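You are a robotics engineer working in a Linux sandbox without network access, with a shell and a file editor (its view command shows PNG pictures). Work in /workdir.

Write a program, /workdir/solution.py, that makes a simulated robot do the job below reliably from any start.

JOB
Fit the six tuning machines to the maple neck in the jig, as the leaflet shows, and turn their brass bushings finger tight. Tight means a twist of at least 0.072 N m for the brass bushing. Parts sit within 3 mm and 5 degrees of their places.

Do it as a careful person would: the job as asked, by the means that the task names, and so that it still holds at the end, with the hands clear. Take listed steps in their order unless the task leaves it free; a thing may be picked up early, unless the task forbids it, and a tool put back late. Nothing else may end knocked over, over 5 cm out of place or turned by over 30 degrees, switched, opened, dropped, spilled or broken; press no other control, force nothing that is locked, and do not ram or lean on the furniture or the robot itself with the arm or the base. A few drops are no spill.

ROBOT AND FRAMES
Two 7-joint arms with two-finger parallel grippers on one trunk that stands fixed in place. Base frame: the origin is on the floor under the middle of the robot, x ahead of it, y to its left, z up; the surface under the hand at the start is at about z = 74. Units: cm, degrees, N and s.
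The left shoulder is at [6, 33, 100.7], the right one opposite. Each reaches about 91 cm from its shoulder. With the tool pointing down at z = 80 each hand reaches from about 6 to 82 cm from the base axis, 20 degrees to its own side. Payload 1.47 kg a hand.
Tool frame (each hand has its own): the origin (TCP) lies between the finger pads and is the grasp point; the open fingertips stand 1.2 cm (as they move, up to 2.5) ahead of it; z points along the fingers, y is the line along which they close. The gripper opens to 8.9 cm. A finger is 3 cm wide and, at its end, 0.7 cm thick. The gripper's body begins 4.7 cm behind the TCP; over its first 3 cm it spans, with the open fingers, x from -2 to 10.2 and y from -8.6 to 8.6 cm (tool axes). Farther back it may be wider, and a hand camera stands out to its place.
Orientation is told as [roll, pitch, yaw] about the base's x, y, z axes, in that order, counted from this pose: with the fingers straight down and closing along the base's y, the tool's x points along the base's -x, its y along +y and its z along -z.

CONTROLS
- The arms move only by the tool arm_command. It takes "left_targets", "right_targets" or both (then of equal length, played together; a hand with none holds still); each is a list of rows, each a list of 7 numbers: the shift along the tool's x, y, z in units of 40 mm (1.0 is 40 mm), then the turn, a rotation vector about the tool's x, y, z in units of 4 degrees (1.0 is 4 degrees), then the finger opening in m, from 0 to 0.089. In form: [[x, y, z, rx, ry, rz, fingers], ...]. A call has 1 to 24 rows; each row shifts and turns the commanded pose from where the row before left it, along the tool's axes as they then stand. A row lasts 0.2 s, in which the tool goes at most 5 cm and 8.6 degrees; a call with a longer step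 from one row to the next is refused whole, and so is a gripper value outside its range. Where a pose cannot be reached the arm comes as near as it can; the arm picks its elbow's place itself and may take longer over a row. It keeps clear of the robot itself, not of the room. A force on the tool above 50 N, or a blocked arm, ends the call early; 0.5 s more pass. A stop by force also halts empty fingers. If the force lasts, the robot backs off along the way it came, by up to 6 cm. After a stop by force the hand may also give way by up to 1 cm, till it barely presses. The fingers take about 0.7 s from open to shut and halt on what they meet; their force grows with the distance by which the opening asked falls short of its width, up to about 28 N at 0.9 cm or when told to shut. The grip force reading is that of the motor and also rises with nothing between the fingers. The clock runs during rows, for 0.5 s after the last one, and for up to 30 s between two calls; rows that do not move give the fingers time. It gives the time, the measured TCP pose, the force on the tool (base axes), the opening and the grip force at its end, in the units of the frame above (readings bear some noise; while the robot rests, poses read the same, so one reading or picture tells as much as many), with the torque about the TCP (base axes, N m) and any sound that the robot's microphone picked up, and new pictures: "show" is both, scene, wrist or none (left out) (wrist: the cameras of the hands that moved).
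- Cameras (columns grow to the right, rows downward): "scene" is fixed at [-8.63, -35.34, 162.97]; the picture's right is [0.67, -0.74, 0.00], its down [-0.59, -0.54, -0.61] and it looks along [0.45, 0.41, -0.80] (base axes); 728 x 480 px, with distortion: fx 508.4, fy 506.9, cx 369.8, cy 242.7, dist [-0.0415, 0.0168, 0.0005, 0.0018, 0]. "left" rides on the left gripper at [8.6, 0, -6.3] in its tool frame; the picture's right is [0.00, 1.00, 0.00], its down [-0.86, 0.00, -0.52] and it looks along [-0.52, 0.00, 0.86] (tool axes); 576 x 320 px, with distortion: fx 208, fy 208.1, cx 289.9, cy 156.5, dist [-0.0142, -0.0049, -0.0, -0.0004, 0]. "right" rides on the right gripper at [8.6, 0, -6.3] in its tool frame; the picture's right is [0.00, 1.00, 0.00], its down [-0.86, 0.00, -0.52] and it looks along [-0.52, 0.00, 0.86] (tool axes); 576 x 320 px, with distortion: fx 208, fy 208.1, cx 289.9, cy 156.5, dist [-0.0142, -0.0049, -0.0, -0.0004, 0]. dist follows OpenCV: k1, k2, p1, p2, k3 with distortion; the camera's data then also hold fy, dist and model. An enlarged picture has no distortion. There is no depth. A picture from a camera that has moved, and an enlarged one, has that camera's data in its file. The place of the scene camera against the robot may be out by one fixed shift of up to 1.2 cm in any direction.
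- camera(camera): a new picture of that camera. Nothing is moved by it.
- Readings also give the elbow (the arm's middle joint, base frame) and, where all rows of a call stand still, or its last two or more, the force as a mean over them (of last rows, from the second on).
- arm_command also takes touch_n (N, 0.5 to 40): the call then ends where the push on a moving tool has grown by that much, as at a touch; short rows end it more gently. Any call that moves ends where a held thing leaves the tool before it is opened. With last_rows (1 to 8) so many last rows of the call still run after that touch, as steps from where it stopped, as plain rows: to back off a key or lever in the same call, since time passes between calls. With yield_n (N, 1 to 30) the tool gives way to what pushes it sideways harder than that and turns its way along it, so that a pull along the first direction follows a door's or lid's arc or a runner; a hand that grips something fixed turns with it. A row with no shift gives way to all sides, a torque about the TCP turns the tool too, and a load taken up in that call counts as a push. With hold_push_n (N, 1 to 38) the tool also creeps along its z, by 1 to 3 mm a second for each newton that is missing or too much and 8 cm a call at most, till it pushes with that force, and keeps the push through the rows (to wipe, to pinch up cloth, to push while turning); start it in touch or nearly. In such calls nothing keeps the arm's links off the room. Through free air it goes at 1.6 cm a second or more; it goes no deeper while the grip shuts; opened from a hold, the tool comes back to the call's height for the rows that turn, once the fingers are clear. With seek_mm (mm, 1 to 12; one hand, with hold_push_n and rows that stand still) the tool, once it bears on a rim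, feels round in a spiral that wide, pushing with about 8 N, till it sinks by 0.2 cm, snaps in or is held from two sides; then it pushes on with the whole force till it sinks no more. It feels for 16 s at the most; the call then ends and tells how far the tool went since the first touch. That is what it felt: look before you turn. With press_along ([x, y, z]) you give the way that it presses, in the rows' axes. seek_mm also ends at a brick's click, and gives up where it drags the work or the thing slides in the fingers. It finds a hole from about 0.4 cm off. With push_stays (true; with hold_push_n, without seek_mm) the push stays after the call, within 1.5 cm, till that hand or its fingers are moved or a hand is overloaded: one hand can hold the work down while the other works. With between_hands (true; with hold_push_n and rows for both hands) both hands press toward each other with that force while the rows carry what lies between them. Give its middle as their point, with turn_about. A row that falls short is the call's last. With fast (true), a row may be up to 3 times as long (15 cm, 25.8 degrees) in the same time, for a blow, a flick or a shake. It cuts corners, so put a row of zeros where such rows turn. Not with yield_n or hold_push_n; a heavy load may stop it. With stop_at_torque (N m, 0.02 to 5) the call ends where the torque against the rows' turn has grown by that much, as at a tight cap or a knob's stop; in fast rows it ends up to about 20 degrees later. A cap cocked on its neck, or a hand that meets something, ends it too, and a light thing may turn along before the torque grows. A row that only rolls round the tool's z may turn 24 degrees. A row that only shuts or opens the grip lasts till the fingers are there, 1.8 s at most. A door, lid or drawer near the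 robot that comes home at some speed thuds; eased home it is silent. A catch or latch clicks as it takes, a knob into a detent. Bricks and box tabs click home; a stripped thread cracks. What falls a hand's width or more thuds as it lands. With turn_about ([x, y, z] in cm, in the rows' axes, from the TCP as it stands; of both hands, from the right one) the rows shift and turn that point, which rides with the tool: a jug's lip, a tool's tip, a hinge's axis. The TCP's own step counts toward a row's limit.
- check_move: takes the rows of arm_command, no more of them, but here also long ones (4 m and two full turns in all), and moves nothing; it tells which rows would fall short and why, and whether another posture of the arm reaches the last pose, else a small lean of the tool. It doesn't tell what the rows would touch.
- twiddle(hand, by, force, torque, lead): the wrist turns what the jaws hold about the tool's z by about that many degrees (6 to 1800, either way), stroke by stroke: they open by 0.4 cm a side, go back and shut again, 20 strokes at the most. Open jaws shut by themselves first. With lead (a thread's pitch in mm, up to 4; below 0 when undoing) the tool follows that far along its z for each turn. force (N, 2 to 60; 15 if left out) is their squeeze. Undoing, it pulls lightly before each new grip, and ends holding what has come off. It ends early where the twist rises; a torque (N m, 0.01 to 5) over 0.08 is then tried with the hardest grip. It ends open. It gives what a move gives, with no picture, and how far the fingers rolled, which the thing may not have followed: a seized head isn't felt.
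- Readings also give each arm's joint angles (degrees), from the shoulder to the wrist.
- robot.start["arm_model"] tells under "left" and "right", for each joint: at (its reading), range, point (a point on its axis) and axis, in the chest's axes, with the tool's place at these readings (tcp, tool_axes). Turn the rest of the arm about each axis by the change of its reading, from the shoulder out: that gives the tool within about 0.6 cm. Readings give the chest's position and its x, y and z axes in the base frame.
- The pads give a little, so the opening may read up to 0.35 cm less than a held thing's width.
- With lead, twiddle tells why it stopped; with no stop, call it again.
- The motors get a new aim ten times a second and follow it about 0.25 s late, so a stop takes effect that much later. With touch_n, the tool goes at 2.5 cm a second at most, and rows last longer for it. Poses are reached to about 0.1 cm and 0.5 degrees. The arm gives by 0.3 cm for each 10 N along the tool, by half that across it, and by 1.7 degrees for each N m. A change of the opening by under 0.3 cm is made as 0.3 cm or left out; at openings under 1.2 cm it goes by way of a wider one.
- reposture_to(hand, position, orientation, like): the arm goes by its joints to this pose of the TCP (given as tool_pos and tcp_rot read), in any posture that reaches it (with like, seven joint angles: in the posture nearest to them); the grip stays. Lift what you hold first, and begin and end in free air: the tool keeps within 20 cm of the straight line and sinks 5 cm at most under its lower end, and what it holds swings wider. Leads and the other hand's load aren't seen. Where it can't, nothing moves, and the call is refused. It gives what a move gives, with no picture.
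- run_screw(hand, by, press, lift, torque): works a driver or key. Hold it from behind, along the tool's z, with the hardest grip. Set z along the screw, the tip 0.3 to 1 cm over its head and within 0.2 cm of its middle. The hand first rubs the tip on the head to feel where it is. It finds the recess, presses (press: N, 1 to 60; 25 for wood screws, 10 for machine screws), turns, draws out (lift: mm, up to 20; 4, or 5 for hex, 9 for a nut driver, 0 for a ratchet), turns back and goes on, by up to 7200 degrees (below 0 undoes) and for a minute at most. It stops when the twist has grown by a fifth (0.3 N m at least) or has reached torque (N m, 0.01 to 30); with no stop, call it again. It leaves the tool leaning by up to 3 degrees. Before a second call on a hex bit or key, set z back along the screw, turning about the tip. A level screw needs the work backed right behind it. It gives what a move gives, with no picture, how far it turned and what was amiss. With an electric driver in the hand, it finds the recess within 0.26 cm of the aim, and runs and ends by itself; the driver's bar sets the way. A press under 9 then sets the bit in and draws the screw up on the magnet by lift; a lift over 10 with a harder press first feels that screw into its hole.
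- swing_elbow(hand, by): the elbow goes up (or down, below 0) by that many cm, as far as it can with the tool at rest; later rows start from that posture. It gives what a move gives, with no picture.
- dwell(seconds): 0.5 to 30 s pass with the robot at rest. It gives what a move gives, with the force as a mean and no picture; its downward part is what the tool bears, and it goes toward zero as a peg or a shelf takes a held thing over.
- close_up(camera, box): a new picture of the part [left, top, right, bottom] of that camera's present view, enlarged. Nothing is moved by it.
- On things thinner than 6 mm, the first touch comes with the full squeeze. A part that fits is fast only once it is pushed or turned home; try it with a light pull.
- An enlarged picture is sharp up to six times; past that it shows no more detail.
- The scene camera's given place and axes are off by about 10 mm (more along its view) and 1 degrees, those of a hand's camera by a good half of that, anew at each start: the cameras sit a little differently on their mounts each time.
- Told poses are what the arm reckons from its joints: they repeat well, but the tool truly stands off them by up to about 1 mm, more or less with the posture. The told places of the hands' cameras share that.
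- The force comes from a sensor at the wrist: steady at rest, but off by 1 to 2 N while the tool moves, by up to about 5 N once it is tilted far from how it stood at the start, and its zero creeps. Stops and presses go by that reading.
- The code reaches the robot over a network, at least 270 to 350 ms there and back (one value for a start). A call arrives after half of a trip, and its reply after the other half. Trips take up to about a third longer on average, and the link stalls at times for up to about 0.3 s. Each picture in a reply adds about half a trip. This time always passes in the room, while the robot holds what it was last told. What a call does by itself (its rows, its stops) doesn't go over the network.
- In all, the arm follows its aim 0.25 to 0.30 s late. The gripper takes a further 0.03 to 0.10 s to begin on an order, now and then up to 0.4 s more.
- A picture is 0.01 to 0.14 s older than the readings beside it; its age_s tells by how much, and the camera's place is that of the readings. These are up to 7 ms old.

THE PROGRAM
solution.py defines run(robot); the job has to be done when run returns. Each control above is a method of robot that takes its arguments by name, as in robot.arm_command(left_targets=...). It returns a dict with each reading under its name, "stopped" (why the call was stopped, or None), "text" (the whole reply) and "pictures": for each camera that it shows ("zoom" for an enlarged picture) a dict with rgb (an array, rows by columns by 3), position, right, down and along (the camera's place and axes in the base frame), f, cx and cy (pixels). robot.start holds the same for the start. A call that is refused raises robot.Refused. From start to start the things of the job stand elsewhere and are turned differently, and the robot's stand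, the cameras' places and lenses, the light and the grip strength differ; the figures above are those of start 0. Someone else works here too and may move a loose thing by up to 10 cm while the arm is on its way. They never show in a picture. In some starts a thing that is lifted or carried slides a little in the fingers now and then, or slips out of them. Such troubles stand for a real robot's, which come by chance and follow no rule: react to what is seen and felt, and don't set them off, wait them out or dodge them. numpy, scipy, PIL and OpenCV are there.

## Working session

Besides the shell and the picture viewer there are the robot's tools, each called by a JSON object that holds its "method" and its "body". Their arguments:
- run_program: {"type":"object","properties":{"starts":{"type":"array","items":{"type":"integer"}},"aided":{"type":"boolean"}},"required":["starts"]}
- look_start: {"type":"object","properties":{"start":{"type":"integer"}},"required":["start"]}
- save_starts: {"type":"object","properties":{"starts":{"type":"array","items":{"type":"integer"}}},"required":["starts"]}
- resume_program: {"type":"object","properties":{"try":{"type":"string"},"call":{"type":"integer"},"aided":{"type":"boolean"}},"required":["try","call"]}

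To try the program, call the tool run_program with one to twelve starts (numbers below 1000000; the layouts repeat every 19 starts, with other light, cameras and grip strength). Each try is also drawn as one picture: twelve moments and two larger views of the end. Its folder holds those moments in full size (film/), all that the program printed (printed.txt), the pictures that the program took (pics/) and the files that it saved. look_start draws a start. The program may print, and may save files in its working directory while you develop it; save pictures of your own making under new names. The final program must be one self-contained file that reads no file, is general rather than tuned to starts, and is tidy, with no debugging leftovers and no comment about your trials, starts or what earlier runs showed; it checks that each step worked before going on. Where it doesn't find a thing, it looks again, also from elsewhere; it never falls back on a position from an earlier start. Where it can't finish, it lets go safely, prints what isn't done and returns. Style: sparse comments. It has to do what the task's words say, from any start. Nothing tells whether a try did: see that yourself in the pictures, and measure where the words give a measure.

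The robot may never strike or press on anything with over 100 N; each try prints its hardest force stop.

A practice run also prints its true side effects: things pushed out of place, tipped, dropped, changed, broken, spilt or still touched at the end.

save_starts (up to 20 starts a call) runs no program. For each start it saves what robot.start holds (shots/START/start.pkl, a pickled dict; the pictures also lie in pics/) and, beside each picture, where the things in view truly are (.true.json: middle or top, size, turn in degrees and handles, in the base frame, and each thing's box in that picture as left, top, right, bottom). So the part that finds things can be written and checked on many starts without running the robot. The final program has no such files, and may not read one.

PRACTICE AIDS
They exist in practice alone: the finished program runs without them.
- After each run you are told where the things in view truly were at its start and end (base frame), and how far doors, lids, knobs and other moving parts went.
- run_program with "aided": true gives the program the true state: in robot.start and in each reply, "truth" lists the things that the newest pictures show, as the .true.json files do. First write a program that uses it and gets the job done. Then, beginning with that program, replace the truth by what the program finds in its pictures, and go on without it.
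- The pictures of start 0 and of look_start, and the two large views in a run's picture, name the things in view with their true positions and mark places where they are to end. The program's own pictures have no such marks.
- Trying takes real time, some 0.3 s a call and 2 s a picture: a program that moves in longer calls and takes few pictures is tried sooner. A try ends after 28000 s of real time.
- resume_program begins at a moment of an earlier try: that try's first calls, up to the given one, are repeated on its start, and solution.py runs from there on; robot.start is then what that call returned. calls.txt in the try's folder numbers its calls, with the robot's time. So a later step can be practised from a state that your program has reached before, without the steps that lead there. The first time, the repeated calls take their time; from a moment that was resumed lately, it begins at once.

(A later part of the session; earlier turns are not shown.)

```bash
cd /workdir && cat src/g_neck.py src/g_parts.py src/j_scout.py
```

```text
# ---------------------------------------------------------------- finding the neck

HOLE_MARKS = np.vstack([marks_on(HOLE + (x, y, 0), DARK_INSIDE, 0.3) for x, y in POSTS])
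HEAD_MARKS = marks_on(at_height(HEAD, HEAD_TOP - 0.05), LIGHT_INSIDE, 0.3, 0.4)
HEAD_MARKS = HEAD_MARKS[HEAD_MARKS[:, 1] < 7.5]
BOARD_MARKS = marks_on(at_height(BOARD, BOARD_TOP), ANY_EDGE, 0.5, 0.4)
BOARD_MARKS = BOARD_MARKS[BOARD_MARKS[:, 1] > 9]


class Neck:
    name = "neck"
    shape = NECK
    anchor = middle = np.array([0, BALANCE, BOARD_TOP])
    opening, widths = 6.4, (4.3, 5.1)

    @staticmethod
    def marks(eye):
        """The head's outline counts only where no side wall shows below it."""
        back = ((eye - HEAD_MARKS[:, :3]) * HEAD_MARKS[:, 6:9]).sum(1) > 0
        return np.vstack([HOLE_MARKS, HEAD_MARKS[back], BOARD_MARKS])


def draw_neck(stamp, T):
    def outline(points):
        return carry(T @ shift(0, -21.5, 0), at_height(points, 0))

    pattern = stamp.fill(outline(BOARD), 0.6, stamp.fill(outline(HEAD)))
    return pattern, cv2.dilate((pattern > 0).astype(np.float32), np.ones((7, 7)))


def find_neck(view, room):
    """Where the neck lies on the table, if it is in view: (score, pose)."""
    near, far, right, left = room.edges
    chart = Chart(room.jig @ shift(0, 0, 2), (near - 4, far), (right, left), 0.5)
    tints = np.clip(tint(view)[..., 0], 0, 0.6)
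    score, T = best_match(view, chart, tints, draw_neck, np.arange(0, 360, 4), 31, room.furniture())
    return score, None if T is None else T @ shift(0, -21.5, -2)


# ---------------------------------------------------------------- the small parts

def resting(shape, down):
    """The pose of a thing that lies on a level plane with that side of it down."""
    T = swing(unit(np.array(down, float)) + (1e-6, 0, 0), -UP)
    return shift(0, 0, -foot(shape, T)) @ T


def foot(shape, T):
    return carry(T, np.vstack(shape))[:, 2].min()


def outline_marks(shape, index, eye, kind, spacing):
    """Marks on the outline of one of a thing's solids, where the others leave it free."""
    marks = marks_on(silhouette(shape[index], eye), kind, spacing)
    for other in shape[:index] + shape[index + 1:]:
        marks = marks[~covered(marks[:, :3], other, eye)]
    return marks


class Tuner:
    name = "tuning machine"
    shape = [KEY] + CHROME
    anchor, middle, handle = KEY.mean(0), np.array([0.2, 1.3, 1.2]), np.array([0, 0, 2.95])
    radius, seed_size, step, spins = 5.2, (0.42, 1.2, 5.5), 10, (0,)
    opening, widths = 1.8, (0.4, 1.0)
    sides = [(1, 0, 0), (-1, 0, 0), (0, -1, 0), (0, -1, 0.25), (1, -0.2, 0.27), (-1, 0.15, 0.27), (0, 0.8, 0.8)]
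    rests = [np.eye(4)] + [resting([KEY] + CHROME, side) for side in sides]

    @staticmethod
    def signal(view):
        return np.clip(tint(view)[..., 0], 0, 0.5)

    @staticmethod
    def seeds(view):
        tints, light = tint(view), blur(view.rgb[..., 1], 1.0)
        table = np.median(light[like_table(tints)]) if like_table(tints).any() else 60
        return (tints[..., 0] > 0.3) & (tints[..., 1] < 0.15) & (light > 1.1 * table)

    @staticmethod
    def paint(T):
        """Chrome shows the table on its sides."""
        case, post, stem = (carry(T, solid) for solid in CHROME)
        top = case[case[:, 2] > case[:, 2].max() - 0.6]
        return [(case, 0.25), (stem, 0.7), (top, 0.9), (carry(T, KEY), 1.0), (post, 0.45)]

    @staticmethod
    def marks(eye):
        marks = [outline_marks(Tuner.shape, 0, eye, LIGHT_INSIDE, 0.16)]
        if eye[2] > POST_TOP + 3:
            face = marks_on(at_height(CASE, 1.2), ANY_EDGE, 0.25, 0.08)
            marks += [face[~covered(face[:, :3], CHROME[1], eye, 0.15)], marks_on(ring(0.205, POST_TOP), ANY_EDGE, 0.08)]
        else:
            marks += [outline_marks(Tuner.shape, k, eye, ANY_EDGE, 0.25) for k in (1, 2)]
        return np.vstack(marks)


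class Bushing:
    name = "bushing"
    shape = BRASS
    anchor = middle = handle = np.array([0, 0, 0.92])
    radius, seed_size, step, spins = 1.5, (0.3, 0.7, 3.8), 45, (0, 20, 40)
    opening, widths = 2.3, (0.7, 1.85)
    rests = [resting(BRASS, side) for side in ((0, 0, -1), (0, 0, 1), (0, -1, -0.35), (0, -1, 0.35))]

    @staticmethod
    def signal(view):
        return np.clip(tint(view)[..., 1], 0.2, 0.7)

    @staticmethod
    def seeds(view):
        return ndimage.binary_fill_holes(tint(view)[..., 1] > 0.47)

    @staticmethod
    def paint(T):
        return [(carry(T, solid), 1.0) for solid in BRASS]

    @staticmethod
    def marks(eye):
        marks = [outline_marks(BRASS, k, eye, YELLOW_INSIDE, 0.09) for k in range(3)]
        rise = unit(eye)[2]
        if abs(rise) > 0.35:
            marks.append(marks_on(ring(0.31, BUSHING_TOP if rise > 0 else 0), ANY_EDGE, 0.08))
            marks.append(marks_on(HEXAGON if rise > 0 else ring(0.43, 0), ANY_EDGE, 0.12, 0.06 if rise > 0 else 0))
        return np.vstack(marks)


class Part:
    """A loose thing at a known pose; place is the number of its post once it is fitted."""

    def __init__(self, kind, pose, score=0.0):
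        self.kind, self.score, self.place, self.failures = kind, score, None, 0
        self.put(pose)

    def put(self, pose):
        self.pose, self.solids = pose, solids_of(self.kind.shape, pose)
        self.anchor, self.middle = carry(pose, self.kind.anchor), carry(pose, self.kind.middle)


def sightings(view, kind, known=()):
    """Directions from the camera to the patches that may be such a part, other than the known ones."""
    core, least, most = kind.seed_size
    eye = spot(view.camera)
    scale = view.picture["f"] / (eye[2] - TABLE - 1) * abs(view.camera[2, 2])
    disc = cv2.getStructuringElement(cv2.MORPH_ELLIPSE, (int(core * scale) * 2 + 1,) * 2)
    _, _, stats, middles = cv2.connectedComponentsWithStats(
        cv2.morphologyEx(kind.seeds(view).astype(np.uint8), cv2.MORPH_OPEN, disc))
    rays = []
    for area, middle in zip(stats[1:, 4], middles[1:]):
        ray = view.ray(middle)
        point = level_point(eye, ray, TABLE + 1)
        size = area / view.scale(point) ** 2 * (ray @ view.camera[:3, 2])
        if (ray[2] < -0.3 and least < size < most and view.shows(point, 0.5)
                and not any(part.solids[0].hides(point, eye, 0.4) for part in known)):
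            rays.append(ray)
    return rays


def level_point(eye, ray, z):
    return eye + ray * (z - eye[2]) / ray[2]


def likeness(view, kind, poses):
    """For each pose of a part, how well its painted picture correlates with the view."""
    middle = carry(poses[0], kind.anchor)
    look = swing(UP, unit(spot(view.camera) - middle))
    chart = Chart(shift(middle) @ look, (-kind.radius, kind.radius), (-kind.radius, kind.radius), kind.radius / 32)
    laid, seen = view.sample(chart.points, kind.signal(view)), view.shows(chart.points, 0.2)
    distance = norm(spot(view.camera) - middle)
    scores = []
    for T in poses:
        pattern = np.zeros(chart.shape, np.float32)
        for solid, tone in kind.paint(T):
            local = carry(inv(chart.T), solid)
            flat = (local[:, :2] * distance / (distance - local[:, 2:])).astype(np.float32)
            chart.fill(cv2.convexHull(flat)[:, 0], tone, pattern)
        near = (cv2.dilate(pattern, np.ones((9, 9))) > 0) & seen
        a, b = blur(pattern, 0.7)[near], laid[near]
        scores.append(np.corrcoef(a, b)[0, 1] if len(a) > 50 and a.std() * b.std() > 1e-6 else 0.0)
    return np.array(scores)


def anchored(kind, rest, point, step=10):
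    """A resting pose turned every way about its anchor."""
    return [shift(point) @ yawed(angle) @ shift(-carry(rest, kind.anchor)) @ rest for angle in range(0, 360, step)]


def spot_parts(view, kind, room, dropped=False):
    """Parts that a view shows: standing on the table, or, if one has dropped, lying in any way on anything."""
    eye, parts = spot(view.camera), []
    beds = solids_of(JIG, room.jig) + room.neck.solids
    screens = room.furniture() + room.neck.solids + [solid for part in room.fitted() for solid in part.solids]
    for ray in sightings(view, kind, room.fitted(kind)):
        heights = room.jig[2, 3] + kind.anchor[2] + np.arange(9 if dropped else 0, -0.01, -0.1)
        points = level_point(eye, ray, heights[:, None])
        borne = np.min([solid.distance(points - kind.anchor[2] * UP) for solid in beds], 0) < 0
        point = points[borne.argmax() if borne.any() else -1]
        if room.on_table(point, 0.5) and not any(
                solid.hides(point, eye, (0 if dropped else 0.3) - solid.margin) for solid in screens):
            poses = [T for rest in kind.rests[:None if dropped else 1] for T in anchored(kind, rest, point, kind.step)]
            scores = likeness(view, kind, poses)
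            pose = poses[scores.argmax()]
            parts.append(Part(kind, pose, scores.max() * view.shows(carry(pose, np.vstack(kind.shape)), 0.3).mean()))
    kept = []
    for part in sorted(parts, key=lambda part: -part.score):
        if part.score > 0.45 and not any(overlap(part, other) for other in kept):
            kept.append(part)
    return kept


def overlap(a, b):
    return min(solid.distance(p.anchor) for p, q in ((a, b), (b, a)) for solid in q.solids) < 0.9


def meeting(views, kind, point, known):
    """Where the views' sightings nearest to the point cross."""
    weights, sums = 0.01 * np.eye(3), 0.01 * point
    for view in views:
        eye = spot(view.camera)
        ray = min(sightings(view, kind, known), key=lambda ray: norm(np.cross(ray, point - eye)), default=None)
        if ray is not None and norm(np.cross(ray, point - eye)) < 2.5:
            across = np.eye(3) - np.outer(ray, ray)
            weights, sums = weights + across, sums + across @ eye
    return np.linalg.solve(weights, sums)


def identify(views, kind, point, known):
    """The way a part lies near that point, from two or more views: (pose, how well it fits)."""
    best = (None, 0.0)
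    for rest, start in itertools.product(kind.rests, (meeting(views, kind, point, known), point)):
        poses = anchored(kind, rest, start)
        pose = poses[sum(likeness(view, kind, poses) for view in views).argmax()]
        for spin in kind.spins:
            found, share = fit(views, kind.marks, pose @ yawed(spin), [0.5, 0.5, 0.5, 4, 4, 12],
                               [0.35, 0.25, 0.15, 0.1, 0.06], kind.anchor)
            if share > best[1] and all(norm(carry(found, kind.anchor) - part.anchor) > 0.5 for part in known):
                best = (found, share)
        if best[1] > 0.87:
            break
    return best


def settled(kind, T, floor):
    """The pose levelled and set on the table or the peg board, where it is near to that."""
    if min(tilt(T), 180 - tilt(T)) < 6:
        pivot = shift(carry(T, kind.middle))
        T = pivot @ swing(T[:3, 2], np.sign(T[2, 2]) * UP) @ inv(pivot) @ T
    height = foot(kind.shape, T) - floor
    return shift(0, 0, next((level - height for level in (0, PEG_BOARD) if abs(level - height) < 0.45), 0)) @ T


def peg_boards(view, room):
    """Patches of bare wood on the table, as obstacles."""
    near, far, right, left = room.edges
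    chart = Chart(room.jig @ shift(0, 0, PEG_BOARD), (near + 0.5, far - 1), (right + 1, left - 1), 0.4)
    tints = view.sample(chart.points, tint(view))
    wood = view.shows(chart.points, 1.0) & (tints[..., 0] > 0.22) & (tints[..., 1] > 0.15)
    for solid in room.furniture() + room.neck.solids:
        wood &= ~solid.hides(chart.points, spot(view.camera), 1.0)
    labels, count = ndimage.label(ndimage.binary_opening(wood, np.ones((7, 7))))
    return [Solid(prism(chart.points[labels == k], room.jig[2, 3] - 1, room.jig[2, 3] + PEG_BOARD - 0.3))
            for k in range(1, count + 1)]


# ---------------------------------------------------------------- looking around

class Scout:
    """Keeps track of the things on the table with the hand cameras."""

    def __init__(self, robot):
        self.robot, self.room = robot, Room()
        self.left, self.right = Arm(robot, "left", self.room), Arm(robot, "right", self.room)
        self.arms = (self.left, self.right)
        self.missed, self.ready = None, False

    def use(self, arm):
        """Get the other arm out of the way."""
        (self.right if arm is self.left else self.left).park()
        return arm

    def arms_for(self, point):
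        return self.arms if point[1] > 17 else self.arms[::-1]

    def find_the_jig(self):
        views = [arm.first_view for arm in self.arms]
        for x in (38, 50, 30, None):
            score, jig = max((find_jig(view, (52, 0), 36) for view in views), key=lambda found: found[0])
            if score > 0.45:
                return jig, views
            if x is None:
                raise Trouble("the jig is nowhere to be seen")
            views = []
            for arm in self.arms:
                arm.move(raised(arm.pose, TABLE + 34), tool_pose((x, 18 * arm.side, TABLE + 34), 20 * arm.side, 15))
                views.append(arm.snap())

    def map_room(self, views):
        room = self.room
        room.edges = find_table(views, room.jig)
        score, leaflet = find_leaflet(views, room.jig)
        if score < 5:
            raise Trouble("the leaflet is nowhere to be seen")
        room.leaflet, _ = fit(views, lambda eye: SHEET_MARKS, leaflet, [1, 1, 0.01, 0.01, 0.01, 3], [1.0, 0.6])

    def calibrate(self, arm):
        """Find the true place of a hand's camera from views of the jig from several sides, and a touch on it."""
        jig, views = self.room.jig, []
        middle = carry(jig, (0, 0, PLATE_TOP))
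        for yaw, pitch, aside in ((0, 14, -12), (90, 22, 0), (90, -12, 11), (-90, -8, 0), (-90, 14, -11), (-40, 5, 11)):
            views.append(arm.look(middle, 22, yaw * arm.side, pitch, 30, aside * arm.side))
        for reaches in ([1.2, 0.8, 0.5, 0.3, 0.15, 0.1], [1.8, 1.2, 0.8, 0.5, 0.5, 0.3, 0.15, 0.1]):
            arm.eye.error = np.zeros(6)
            found, share = fit(views, jig_marks, jig, [2, 2, 1, 0.05, 0.05, 3], reaches, eye=arm.eye)
            if share > 0.7:
                break
        else:
            raise Trouble(f"the {arm.name} camera could not be calibrated on the jig")
        poses = [held_at(carry(found, (0, 0, PLATE_TOP)), tool_angles(arm.aim)[0] + angle)
                 for angle in sorted(range(-180, 180, 30), key=abs)]
        free = arm.leeway(shift(0, 0, 1) @ np.array(poses), arm.opening, self.room.furniture()) > 0.25
        if free.any():
            T = poses[free.argmax()]
            arm.travel(shift(0, 0, 1.5) @ T)
            found = raised(found, arm.touch(T, 0.9) - PLATE_TOP)
            arm.rise(3)
            found, _ = fit(views, jig_marks, found, [1, 1, 0.001, 0.05, 0.05, 1], [0.4, 0.25, 0.15, 0.1], eye=arm.eye)
        arm.jig = self.room.jig = shift(spot(found)) @ yawed(bearing(found[:3, 0]))

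    def get_bearings(self):
        self.room.jig, views = self.find_the_jig()
        for view in views:
            view.eye.table = table_colour(view, self.room.jig)
        self.map_room(views)
        for arm in self.arms:
            arm.opening = 2.2
            arm.park()
        for arm in self.arms:
            self.calibrate(self.use(arm))
            views.append(arm.look(carry(self.room.jig, (-2, 28 * arm.side + 10, 0)), 40, 0, 12, 200))
        self.map_room(views)
        self.locate_neck(views[2])
        self.room.clutter = [solid for view in views[2:] for solid in peg_boards(view, self.room)]
        self.search(lambda: all(len(self.room.loose(kind, 0.75)) >= 6 for kind in (Tuner, Bushing)),
                    [(90, point) for point in self.tiles()])
        self.ready = True

    def locate_neck(self, view=None):
        room = self.room
        for y, yaw in ((30, 0), (15, 40), (45, -40), (-20, 0), (None, None)):
            if view is not None:
                score, pose = find_neck(view, room)
                if score > 0.6:
                    pose, share = fit([view], Neck.marks, pose, [1, 1, 0.02, 0.02, 0.02, 3], [1.2, 0.8, 0.5, 0.3],
                                      Neck.middle, screens=room.furniture())
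                    if share > 0.85:
                        room.neck = Part(Neck, pose)
                        return
            if y is None:
                raise Trouble("the neck is nowhere to be seen")
            point = carry(room.jig, (-6, y, 0))
            view = self.use(self.arms_for(point)[0]).look(point, 40, yaw, 12, 200)

    def take_in(self, view, dropped=None):
        room = self.room
        for kind in (Tuner, Bushing):
            for part in spot_parts(view, kind, room, kind is dropped):
                same = [other for other in room.loose(kind) if overlap(part, other)]
                if all(other.score < part.score for other in same):
                    room.parts = [other for other in room.parts if other not in same] + [part]

    def tiles(self):
        """Points that cover the table, row after row from its right end."""
        near, far, right, left = self.room.edges
        points = [carry(self.room.jig, (x, y, 0)) for row, y in enumerate(np.arange(right + 8, left, 13))
                  for x in (far - 14, near + 12)[::(-1) ** row]]
        return [point for point in points if self.room.furniture()[len(JIG)].distance(point + UP) > -3]

    def search(self, done, stations, dropped=None):
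        """Look at one point after another, each from its side, till done."""
        for yaw, point in stations:
            if done():
                break
            arm = self.arms_for(point)[0]
            with contextlib.suppress(NoWay):
                self.take_in(self.use(arm).look(point, 27, yaw, 0, 40), dropped)

    def forget(self, part):
        """Drop a part that is not where it was taken to be, and look for it nearby."""
        self.room.parts.remove(part)
        self.missed = part.middle

    def next_part(self, kind):
        """Parts on the jig come first, then upright ones near to it, and those that gave trouble last."""
        room = self.room
        wanted = 6 - len(room.fitted(kind))
        if self.missed is not None:
            around, self.missed = self.missed * (1, 1, 0) + TABLE * UP, None
            stations = [(yaw, around + 5 * heading(yaw + 180)) for yaw in (90, 0, -90, 180)]
            self.search(lambda: len(room.loose(kind, 0.7)) >= wanted, stations, kind)
        if not room.loose(kind):
            points = [spot(room.jig)] + self.tiles()
            self.search(lambda: room.loose(kind), itertools.product((90, -90, 0, 180), points), kind)
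        if not room.loose(kind):
            raise Stuck(f"no more {kind.name} is to be found")
        return min(room.loose(kind), key=lambda part: (
            part.middle[2] < room.jig[2, 3] + FLOOR + 0.3 or part.failures > 3, part.score < 0.7, part.failures // 2,
            tilt(part.pose) > 20, norm(part.middle - spot(room.jig))))

    def inspect(self, part):
        """See from two sides how a part lies."""
        room, arm, kind = self.room, self.use(self.arms_for(part.middle)[0]), part.kind
        away = bearing(part.middle - arm.shoulder) + 180
        side = np.sign(arm.wrist(arm.aim)) or 1
        views = [arm.look(part.middle, 19, away + side * angle, 0, 14) for angle in (130, 50)]
        pose, share = identify(views, kind, part.anchor, room.fitted(kind))
        if share < 0.65:
            self.forget(part)
            raise Trouble(f"a {kind.name} is not where it was")
        part.put(settled(kind, pose, arm.jig[2, 3]))
        part.score = 2
        twins = [other for other in room.loose() if other is not part and (
            overlap(part, other) if other.score <= 1 else norm(other.anchor - part.anchor) < 0.8)]
        room.parts = [other for other in room.parts if other not in twins]
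        for view in views:
            self.take_in(view)
```

```bash
cd /workdir && cat src/k_handle.py src/l_job.py
```

```text
# ---------------------------------------------------------------- picking up and setting down

ALONG = (0, -0.5, 0.5, -0.95, 0.95)


def droop(pitch, along, depth):
    """How far the fingers' lowest corner lies under the point that they hold."""
    return abs(np.sin(np.radians(pitch))) * (1.5 + along * np.sign(pitch)) + np.cos(np.radians(pitch)) * depth


def fitting_holds(part):
    """(cost, tool pose) of holds on an upright part that leave it in the camera's view."""
    if part.kind is Bushing:
        return [(40 * abs(along), part.pose @ held_at(Bushing.handle, yaw, 0, along, 0.5))
                for yaw, along in grid(np.arange(0, 360, 7.5), ALONG)]
    return [(abs(wrap(yaw, 180)) / 3 + abs(pitch), part.pose @ held_at(Tuner.handle, yaw, pitch, 0, 0.8))
            for yaw, pitch in grid(np.arange(-195, 16, 15), (0, 15, -15, 30, -25, 40))]


def landing(kind, grip, floor):
    """The level tool pose that sets a held part down as upright as the fingers' corners allow."""
    along, _, ahead = carry(grip, kind.handle)
    poses = []
    for pitch in range(-34, 57, 2):
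        T = tool_pose((0, 0, 0), 0, pitch)
        T = shift(0, 0, floor - foot(kind.shape, T @ grip)) @ T
        if carry(T @ grip, kind.handle)[2] - floor - droop(pitch, along, TIP - ahead) > 0.1:
            poses.append(T)
    return min(poses, key=lambda T: tilt(T @ grip), default=None)


def righting_holds(part):
    """(cost, tool pose) of holds for setting a part down elsewhere; the more upright, the cheaper."""
    kind, handle = part.kind, carry(part.pose, part.kind.handle)
    lean, height = bearing(part.pose[:3, 2]), handle[2] - foot(kind.shape, part.pose)
    level = min(tilt(part.pose), 180 - tilt(part.pose)) < 6
    states = np.array([tilt(rest) for rest in kind.rests] + [999])
    holds = []
    for yaw, pitch, along, depth in grid((lean, lean + 180), (-30, -20, -10, 0, 10, 20, 30, 40, 48, 55), ALONG, (0.35, 0.7)):
        grip = inv(held_at(handle, yaw, pitch, along, depth)) @ part.pose
        down = landing(kind, grip, 0) if height - droop(pitch, along, depth) > 0.1 else None
        if down is not None:
            result = tilt(down @ grip)
            state = states[states > result - 16].min()
            cost = 2 * state + max(result - state, 0) + abs(pitch) / 8 + 4 * abs(along) - 4 * depth
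            holds += [(cost, held_at(handle, yaw + extra, pitch, along, depth))
                      for extra in (np.arange(0, 180, 10) if level else [0])]
    if kind is Bushing:
        holds += [(500 + 40 * abs(along), held_at(handle, yaw, 0, along, height - 0.2))
                  for yaw, along in grid(np.arange(0, 360, 7.5), ALONG + (-1.2, 1.2))]
    return holds


class Handler(Scout):
    """Picks parts up, and sets them down where they can be taken properly."""

    def best_hold(self, part, holds, least, serves):
        """The arm and the tool pose of the cheapest hold that has room around it and serves its purpose."""
        own = [part.solids[k] for k in (0, 1, 3)] if part.kind is Tuner else []
        solids = [solid for solid in self.room.solids(part) if solid.distance(part.middle) < 35] + own
        poses = [T for _, T in holds]
        options = []
        for rank, arm in enumerate(self.arms_for(part.middle)):
            clear = arm.leeway(poses, part.kind.opening, self.room.table())
            rooms = arm.leeway(poses, part.kind.opening, solids)
            options += [(cost + 25 * rank + 150 * max(0.5 - room, 0) + arm.strain(T), arm, T)
                        for (cost, T), room, above in zip(holds, rooms, clear) if room > least and above > 0.2]
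        return next(((arm, T) for _, arm, T in sorted(options, key=lambda option: option[0])[:150]
                     if serves(arm, inv(T) @ part.pose)), None)

    def pick(self, part, arm, T):
        kind, hold = part.kind, inv(part.pose) @ T
        arm.opening = kind.opening
        self.use(arm).travel(shift(0, 0, 3) @ T)
        view = arm.snap(part.middle, 12)
        pose, share = best_fit([view], kind.marks, nearby(part.pose, view), [0.3, 0.3, 0.003, 0.01, 0.01, 2],
                               [0.3, 0.2, 0.1, 0.06], kind.middle)
        if share < 0.6:
            raise Trouble(f"a {kind.name} has moved")
        part.put(pose)
        T = pose @ hold
        arm.move(shift(0, 0, 2.3) @ T)
        if arm.feel(T, 8, 0.5):
            raise Trouble(f"the fingers met something over a {kind.name}")
        arm.grasp(part, kind.handle)
        arm.rise(4.2)

    def gauge(self, arm, view):
        """Measure how the held part sits in the fingers; a large change is a slide along them."""
        kind, tool = arm.held.kind, view.tool
        expected = tool @ arm.grip
        pose, share = best_fit([view], kind.marks, nearby(expected, view), [0.2, 0.1, 0.004, 0.3, 1.0, 4],
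                               [0.25, 0.15, 0.1, 0.06], kind.middle, axes=tool)
        if share < 0.6 or norm(carry(pose, kind.middle) - carry(expected, kind.middle)) > 0.22:
            for drop in (0.2, 0.6, 1.0):
                other, better = fit([view], kind.marks, shift(0, 0, -drop) @ expected, [0.1, 0.1, 0.5, 0.5, 8, 8],
                                    [0.5, 0.3, 0.2, 0.1, 0.06], kind.middle, axes=tool)
                if better > share - 0.02:
                    pose, share = other, better
        if share < 0.45:
            raise Trouble(f"the {kind.name} does not sit in the fingers as it should")
        arm.grip = inv(tool) @ pose

    def insert(self, arm, goal, rim, force, radius):
        """Lower the held part past a rim that high over the goal, also trying spots around it; returns whether it went in."""
        spots = [shift(radius * heading(60 * k)) @ yawed(2.5 * (-1) ** k) for k in range(6 if radius else 0)]
        for offset in [np.eye(4)] + spots:
            T = goal @ offset @ inv(arm.grip)
            arm.move(shift(0, 0, rim + 0.3) @ T, step=1.0)
            arm.feel(shift(0, 0, -0.35) @ T, force, 0.15)
            if (inv(goal) @ arm.pose @ arm.grip)[2, 3] < 0.42 * rim:
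                return True
        return False

    def free_place(self, arm, part, grip):
        """A tool pose that sets the part on bare table, in easy reach of both arms."""
        room = self.room
        down = landing(part.kind, grip, arm.jig[2, 3])
        if down is None:
            return None
        down = shift(-carry(down @ grip, part.kind.middle) * (1, 1, 0)) @ down
        solids, wish = room.solids(part), np.array([min(room.jig[0, 3] - 8, 46), room.jig[1, 3] - 14, TABLE])
        points = carry(room.jig, grid(np.arange(-30, 20, 2.5), np.arange(-45, 45, 2.5), [0.5]))
        free = room.on_table(points, 6) & (np.min([solid.distance(points) for solid in solids], 0) > 4.5)
        for point in sorted(points[free], key=lambda point: norm(point - wish))[:80]:
            poses = [shift(point * (1, 1, 0)) @ yawed(bearing(point - arm.shoulder) + 180 + angle) @ down
                     for angle in range(-120, 121, 15)]
            rooms = arm.leeway(poses, part.kind.opening, solids + room.table())
            if rooms.max() > 0.2:
                return min((T for T, spare in zip(poses, rooms) if spare > 0.2), key=arm.strain)
        return None

    def set_down(self, arm, right_here=False):
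        """Put the held thing on a free place, or else back where it was picked up."""
        part = arm.held
        if right_here:
            T = shift(0, 0, arm.jig[2, 3] - foot(part.kind.shape, arm.pose @ arm.grip)) @ arm.pose
        else:
            T = None if part.kind is Neck else self.free_place(arm, part, arm.grip)
            T = arm.origin if T is None else T
            self.use(arm).travel(shift(0, 0, 2) @ T, step=2.5 if part.kind is Neck else 4.0)
        arm.feel(shift(0, 0, -0.25) @ T, 8 if part.kind is Neck else 3, 0.2)
        arm.release(part.kind.opening)
        arm.rise(4)

    def rearrange(self, part):
        """Set a part down again, more upright or easier to get at."""
        hold = self.best_hold(part, righting_holds(part), 0.05,
                              lambda arm, grip: self.free_place(arm, part, grip) is not None)
        if hold is None:
            part.failures += 2
            raise Trouble(f"a {part.kind.name} cannot be got at")
        self.pick(part, *hold)
        self.set_down(hold[0])

    def fetch(self, kind, goals):
        """Pick up a part in a hold that also serves at one of the goals; returns the arm."""
        part = self.next_part(kind)
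        part.failures += 1
        for _ in range(6):
            self.inspect(part)
            solids = self.room.solids(part)
            hold = tilt(part.pose) < 25 and self.best_hold(
                part, fitting_holds(part), 0.2, lambda arm, grip: arm.fits(goals @ inv(grip), kind.opening, solids))
            if hold:
                self.pick(part, *hold)
                return hold[0]
            self.rearrange(part)
        raise Trouble(f"a {kind.name} would not stand upright")

    def recover(self, right_here):
        """Set down what is held and lift the hands."""
        for arm in self.arms:
            if arm.held and not arm.holds_on():
                part = arm.held
                arm.release(part.kind.opening)
                part.put(shift(0, 0, self.room.jig[2, 3] - foot(part.kind.shape, part.pose)) @ part.pose)
            if arm.pose[2, 3] < TABLE + 11:
                if not arm.held:
                    arm.fingers(max(arm.opening, arm.read("grip_width"), Bushing.opening))
                arm.glide(raised(arm.pose, TABLE + 11.5), step=1.0)
            if arm.held:
                self.set_down(arm, right_here)


# ---------------------------------------------------------------- the job

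# Heights over the neck's underside: of the posts' ends, and of a bushing where its thread takes.
POST_END, THREAD_START = FLOOR + POST_TOP - BED, 1.15
TWIST = 0.11  # N m: the 0.072 asked for, with a margin for the sensor
SEARCH_RADII = (0, 0.12, 0.22)


def hole_marks(eye):
    """The rim of a hole with a post in it, in the frame of the neck with its origin under that hole."""
    rim = marks_on(ring(0.524, HEAD_TOP, 30), DARK_INSIDE, 0.06)
    return rim[~covered(rim[:, :3], prism(ring(0.3, 0), HEAD_TOP, POST_END), eye, 0.05)]


def post_marks(eye):
    """The two edges of the chamfer at a post's end, in the same frame."""
    lower = marks_on(ring(0.3, POST_END - 0.2, 24), ANY_EDGE, 0.06)
    return np.vstack([marks_on(ring(0.205, POST_END), ANY_EDGE, 0.05), lower[lower[:, :2] @ unit(eye[:2]) > -0.12]])


class Job(Handler):
    def __init__(self, robot):
        super().__init__(robot)
        self.tight = set()

    def fitted(self, kind, place):
        return next((part for part in self.room.fitted(kind) if part.place == place), None)

    def sight_jig(self, arm, view, slack=0.1):
        things = [part for part in self.room.parts + [self.room.neck] if part is not arm.held]
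        near = [solid for part in things if norm(part.anchor - spot(arm.jig)) < 30 for solid in part.solids]
        if arm.held:
            near += solids_of(arm.held.kind.shape, arm.pose @ arm.grip)
        screens = [Solid(solid.corners, 0.12) for solid in near]
        jig, share = fit([view], jig_marks, arm.jig, [slack, slack, 0.003, 0.01, 0.01, 0.3], [0.2, 0.12, 0.08],
                         screens=screens)
        return jig if share > 0.5 else arm.jig

    # ---- tuning machines

    def fit_tuner(self, place):
        arm = self.fetch(Tuner, self.room.jig @ SEATS[place][None])
        part, seat = arm.held, arm.jig @ SEATS[place]
        arm.travel(shift(0, 0, 5) @ seat @ inv(arm.grip))
        self.gauge(arm, arm.snap(carry(arm.pose @ arm.grip, Tuner.middle), 10))
        arm.move(shift(0, 0, 4.6) @ seat @ inv(arm.grip))
        if arm.feel(shift(0, 0, 1.1) @ seat @ inv(arm.grip), 6, 0.5):
            raise Trouble("the tuning machine met something over its pocket")
        for radius in SEARCH_RADII:
            view = arm.snap(carry(seat, (0, 0.5, 1)), 13)
            self.gauge(arm, view)
            seat = self.sight_jig(arm, view) @ SEATS[place]
            if self.insert(arm, seat, PLATE_TOP - FLOOR, 8, radius):
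                break
            arm.rise(0.6)
        else:
            raise Trouble("the tuning machine does not go into its pocket")
        arm.release(Tuner.opening)
        arm.rise(3.5)
        if not self.seated(arm, arm.snap(part.middle, 13), place):
            part.failures = -2
            raise Trouble("the tuning machine is not down in its pocket")
        part.put(self.room.jig @ SEATS[place])
        part.place = place

    def seated(self, arm, view, place):
        seat = self.sight_jig(arm, view) @ SEATS[place]
        pose, share = best_fit([view], Tuner.marks, nearby(seat, view), [0.2, 0.2, 0.004, 2, 2, 4],
                               [0.25, 0.15, 0.1, 0.06], Tuner.middle)
        corners = np.array([[0, 0, 1.2], [0, 0, POST_TOP], Tuner.anchor])
        return share > 0.5 and norm(carry(pose, corners) - carry(seat, corners), axis=1).max() < 0.28

    def check_tuners(self):
        arm = self.use(self.right)
        arm.opening = 8.0
        view = arm.look(carry(arm.jig, (0, 0, PLATE_TOP)), 18, 90, 0, 20)
        for place in range(len(POSTS)):
            part = self.fitted(Tuner, place)
            if not (self.seated(arm, view, place) or self.seated(arm, arm.look(part.middle, 17, 0, 0, 13), place)):
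                part.place, part.failures = None, -2
                raise Trouble("a tuning machine has come out of its pocket")

    # ---- the neck

    def pick_neck(self):
        room, arm = self.room, self.use(self.left)
        neck, goal = room.neck, arm.jig @ shift(0, 0, BED)
        views = [arm.look(carry(neck.pose, (0, y, 2)), 23, 75, 10, 30) for y in (1, 45)]
        pose, share = fit(views, Neck.marks, neck.pose, [1, 1, 0.02, 0.02, 0.05, 3], [0.8, 0.5, 0.3, 0.15, 0.1],
                          Neck.middle, screens=room.furniture())
        if share < 0.6:
            self.locate_neck()
            raise Trouble("the neck has moved")
        neck.put(pose)
        self.take_in(arm.look(neck.middle, 25, 90, 8, 30))
        holds = [tool_pose((0, BALANCE + y, z), 90) for z, y in sorted(
            grid((2.9, 3.3, 3.6), (0, -1, 1, -2, 2)), key=lambda o: 3 * o[0] + abs(o[1]))]
        hold = next((hold for hold in holds if arm.fits([pose @ hold], Neck.opening, room.solids(neck))
                     and arm.reaches(goal @ hold)), None)
        if hold is None:
            part = min(room.parts, key=lambda part: norm(part.middle - neck.middle))
            self.inspect(part)
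            self.rearrange(part)
            raise Trouble(f"a {part.kind.name} was in the way of the fingers")
        arm.opening = Neck.opening
        arm.travel(shift(0, 0, 9) @ pose @ hold)
        pose, share = fit([arm.snap()], Neck.marks, pose, [0.3, 0.3, 0.02, 0.02, 0.02, 0.5], [0.5, 0.3, 0.15], Neck.middle)
        if share < 0.6:
            raise Trouble("the neck has moved")
        neck.put(pose)
        arm.move(shift(0, 0, 3) @ pose @ hold)
        if arm.feel(pose @ hold, 8, 0.5):
            raise Trouble("the fingers met something beside the neck")
        arm.grasp(neck, Neck.middle)
        arm.rise(2)

    def sight_neck(self, watcher):
        """The held neck's pose, from the holder's view of its board and the watcher's view of its head."""
        arm, neck = self.left, self.room.neck
        neck.put(arm.pose @ arm.grip)
        head = watcher.snap(carry(self.room.jig, (0, 0, 6)), 24)
        head.told = arm.jig @ inv(self.sight_jig(watcher, head)) @ head.told
        views = [head, arm.snap(carry(neck.pose, (0, BALANCE, BOARD_TOP)), 14)]
        for reaches in ([0.5, 0.3, 0.15, 0.1], [1.5, 1.0, 0.7, 0.5, 0.3, 0.15, 0.1]):
            pose, share = fit(views, Neck.marks, neck.pose, [0.3, 0.5, 0.5, 2, 0.5, 1], reaches, Neck.middle)
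            if share > 0.6:
                arm.grip = inv(arm.pose) @ pose
                return
        raise Trouble("the neck cannot be made out over the jig")

    def lay_neck(self):
        arm, watcher, room = self.left, self.right, self.room
        if room.neck.pose[2, 3] < room.jig[2, 3] + 1:
            self.check_tuners()
        self.pick_neck()
        neck, bed = room.neck, arm.jig @ shift(0, 0, BED)
        arm.travel(shift(0, 0, 5.2) @ bed @ inv(arm.grip), step=2.5)
        neck.put(arm.pose @ arm.grip)
        watcher.opening = 8.0
        watcher.look(carry(room.jig, (0, 1, 6)), 20, 90, 12, 24)
        self.sight_neck(watcher)
        arm.move(shift(0, 0, 4.6) @ bed @ inv(arm.grip))
        self.sight_neck(watcher)
        if arm.feel(shift(0, 0, 3.0) @ bed @ inv(arm.grip), 8, 0.25):
            raise Trouble("the neck met something on its way down")
        self.sight_neck(watcher)
        arm.move(shift(0, 0, 3.0) @ bed @ inv(arm.grip))
        arm.feel(shift(0, 0, -0.5) @ bed @ inv(arm.grip), 9, 0.2)
        if (inv(bed) @ arm.pose @ arm.grip @ shift(Neck.middle))[2, 3] > BOARD_TOP + 0.45:
            arm.rise(3)
            raise Trouble("the neck does not go down over the posts")
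        arm.release(Neck.opening + 0.6)
        arm.rise(8)
        view = watcher.snap(carry(room.jig, (0, 0, 5)), 24)
        bed = self.sight_jig(watcher, view) @ shift(0, 0, BED)
        pose, share = fit([view], Neck.marks, bed, [0.3, 0.3, 0.5, 1, 1, 1], [0.4, 0.25, 0.15, 0.1], screens=[
            solid for part in room.parts if part.place is not None for solid in solids_of(CHROME[1:2], part.pose, 0.05)])
        if share < 0.5 or norm(spot(inv(bed) @ pose)) > 0.3:
            neck.put(pose)
            raise Trouble("the neck does not lie in the jig")
        neck.put(room.jig @ inv(bed @ shift(0, 0, -BED)) @ pose)
        neck.place = 0

    # ---- bushings

    def fit_bushing(self, place):
        self.tighten(self.fitted(Bushing, place) or self.start_bushing(place))
        self.tight.add(place)

    def start_bushing(self, place):
        """Slide a bushing over a post, down to the thread."""
        hole, spins = shift(*POSTS[place], BED), np.array([yawed(angle) for angle in range(0, 360, 15)])
        arm = self.fetch(Bushing, self.room.jig @ hole @ shift(0, 0, THREAD_START + 0.4) @ spins)
        part, post = arm.held, arm.jig @ hole
        poses = post @ shift(0, 0, THREAD_START + 0.4) @ spins @ inv(arm.grip)
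        rooms = arm.leeway(poses, Bushing.opening, self.room.solids(part))
        spin = spins[np.argmax([min(room, 0.4) - abs(arm.wrist(T) - arm.wrist(arm.aim)) / 1000
                                for room, T in zip(rooms, poses)])]

        for radius in SEARCH_RADII:
            arm.travel(post @ shift(0, 0, POST_END + 1.6) @ spin @ inv(arm.grip))
            view = arm.snap(carry(post, (0, 0, POST_END)), 8)
            self.gauge(arm, view)
            post = self.sight_post(arm, view, post)
            if self.insert(arm, post @ shift(0, 0, THREAD_START) @ spin, POST_END - THREAD_START, 4, radius):
                break
            arm.rise(1.6)
        else:
            raise Trouble("the bushing does not go over the post")
        arm.release(Bushing.opening)
        part.put(post @ shift(0, 0, THREAD_START) @ spin)
        part.place = place
        arm.rise(3)
        return part

    def sight_post(self, arm, view, post):
        screens = solids_of(BRASS, arm.pose @ arm.grip, 0.05)
        slack = [0.2, 0.2, 0.003, 0.01, 0.01, 0.1]
        hole, share = fit([view], hole_marks, post, slack, [0.2, 0.12, 0.07], screens=screens)
        starts = [shift(x, y) @ (hole if share > 0.5 else post) for x, y in grid(*[(0, -0.1, 0.1)] * 2)]
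        end, share = best_fit([view], post_marks, starts, slack, [0.07, 0.05, 0.04], screens=screens)
        return end if share > 0.6 else starts[0]

    def sight_bushing(self, arm, part):
        """Look at a bushing on its post; returns how far its flange is above the neck, if it is there."""
        view = arm.snap(part.middle, 8)
        head = arm.jig[2, 3] + BED + HEAD_TOP
        post = solids_of(CHROME[1:2], shift(part.pose[0, 3], part.pose[1, 3], arm.jig[2, 3] + FLOOR))[0]

        def marks(eye):
            rows = Bushing.marks(eye)
            return rows[(rows[:, 2] > 0.83) & ~post.hides(carry(part.pose, rows[:, :3]), spot(view.camera), 0.03)]

        starts = [raised(part.pose, head + gap - FLANGE_FOOT) @ yawed(spin)
                  for gap, spin in grid((0, 0.3, 0.6, 1.0), Bushing.spins)]
        pose, share = best_fit([view], marks, starts, [0.02, 0.02, 0.5, 0.5, 0.5, 15], [0.25, 0.15, 0.1, 0.06],
                               Bushing.middle)
        if share < 0.6:
            return None
        part.put(pose)
        return pose[2, 3] + FLANGE_FOOT - head

    def sweep(self, arm, axis):
        """The longest run of tool yaws, from high to low, through which the hand can roll about a post."""
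        yaws = bearing(axis - arm.shoulder) + 180 + np.arange(135, -136, -15)
        free = arm.leeway([held_at(axis, yaw) for yaw in yaws], Bushing.opening, self.room.furniture()) > 0.3
        labels, _ = ndimage.label(free)
        return yaws[free & (labels == np.bincount(labels, free).argmax())]

    def tighten(self, part):
        """Run a bushing down by its hexagon, stroke by stroke, and twist it tight."""
        arms = [arm for arm in self.arms if len(self.sweep(arm, part.middle)) > 9]
        if not arms:
            raise Stuck("no hand can turn a bushing there")
        arm = min(arms, key=lambda arm: norm(spot(arm.pose) - part.middle))
        yaws, (x, y, _) = self.sweep(arm, part.middle), spot(part.pose)
        head = arm.jig[2, 3] + BED + HEAD_TOP

        def yaw():
            return yaws.mean() + wrap(tool_angles(arm.aim)[0] - yaws.mean())

        arm.opening = Bushing.opening
        for side in (np.clip(yaw(), yaws[-1], yaws[0]), yaws[1], yaws[-2]):
            self.use(arm).travel(held_at((x, y, head + 3.2), side))
            gap = self.sight_bushing(arm, part)
            if gap is not None:
                break
        else:
            self.forget(part)
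            raise Trouble("the bushing is not on its post")
        head, corner = arm.touch(held_at((x, y, head), side), 0.5), bearing(part.pose[:3, 0])
        arm.rise(0.5)

        def regrip(start):
            T = held_at((x, y, head + gap + FLANGE_TOP - FLANGE_FOOT + 0.06), start)
            if arm.roll(Bushing.opening, yaw() - start, then=[T]):
                raise Trouble("the open fingers met something beside the bushing")

        for _ in range(4500 // int(np.ptp(yaws) - 60)):
            start = yaws[0] - (yaws[0] - corner) % 60
            regrip(start)
            stopped = arm.roll(0.6, start - yaws[-1] - 25, stop_at_torque=0.07)
            gap, width = max(gap - PITCH * (start - yaw()) / 360, 0), arm.read("grip_width")
            if not FLATS - 0.15 < width < FLATS + 0.25:
                gap += 0.08 * np.sign(width - FLATS)
            elif stopped and gap < 0.3:
                regrip(yaw() + 60 * (yaw() < yaws[-1] + 80))
                if arm.twist(TWIST):
                    break
            corner = yaw()
        else:
            raise Trouble("the bushing does not come tight")
        arm.opening = Bushing.opening
        part.put(shift(x, y, head - FLANGE_FOOT) @ yawed(yaw()))
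        arm.rise(3)
        gap = self.sight_bushing(arm, part)
        if gap is None or gap > 0.25:
            raise Trouble("the bushing is not down on the neck")

    def to_do(self):
        """The steps that are left, in the leaflet's order: (name, method, arguments)."""
        places = range(len(POSTS))
        steps = [] if self.ready else [("finding the things", self.get_bearings)]
        steps += [(f"tuning machine {k + 1}", self.fit_tuner, k) for k in places if not self.fitted(Tuner, k)]
        steps += [] if self.ready and self.room.neck.place is not None else [("the neck", self.lay_neck)]
        return steps + [(f"bushing {k + 1}", self.fit_bushing, k) for k in places if k not in self.tight]

    def attempt(self, step, *arguments):
        try:
            step(*arguments)
        except (Trouble, self.robot.Refused) as trouble:
            print(f"{trouble}; trying again")
            for right_here in (False, True):
                with contextlib.suppress(Trouble, self.robot.Refused):
                    self.recover(right_here)


def run(robot):
    job, tries = Job(robot), collections.Counter()
    try:
        while job.to_do():
            name, *step = job.to_do()[0]
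            tries[name] += 1
            if tries[name] > 10:
                raise Stuck(f"{name} failed again and again")
            job.attempt(*step)
    except Stuck as reason:
        print(f"{reason}; not done: {', '.join(step[0] for step in job.to_do())}")
    for arm in job.arms:
        with contextlib.suppress(Trouble, robot.Refused):
            arm.park()
```

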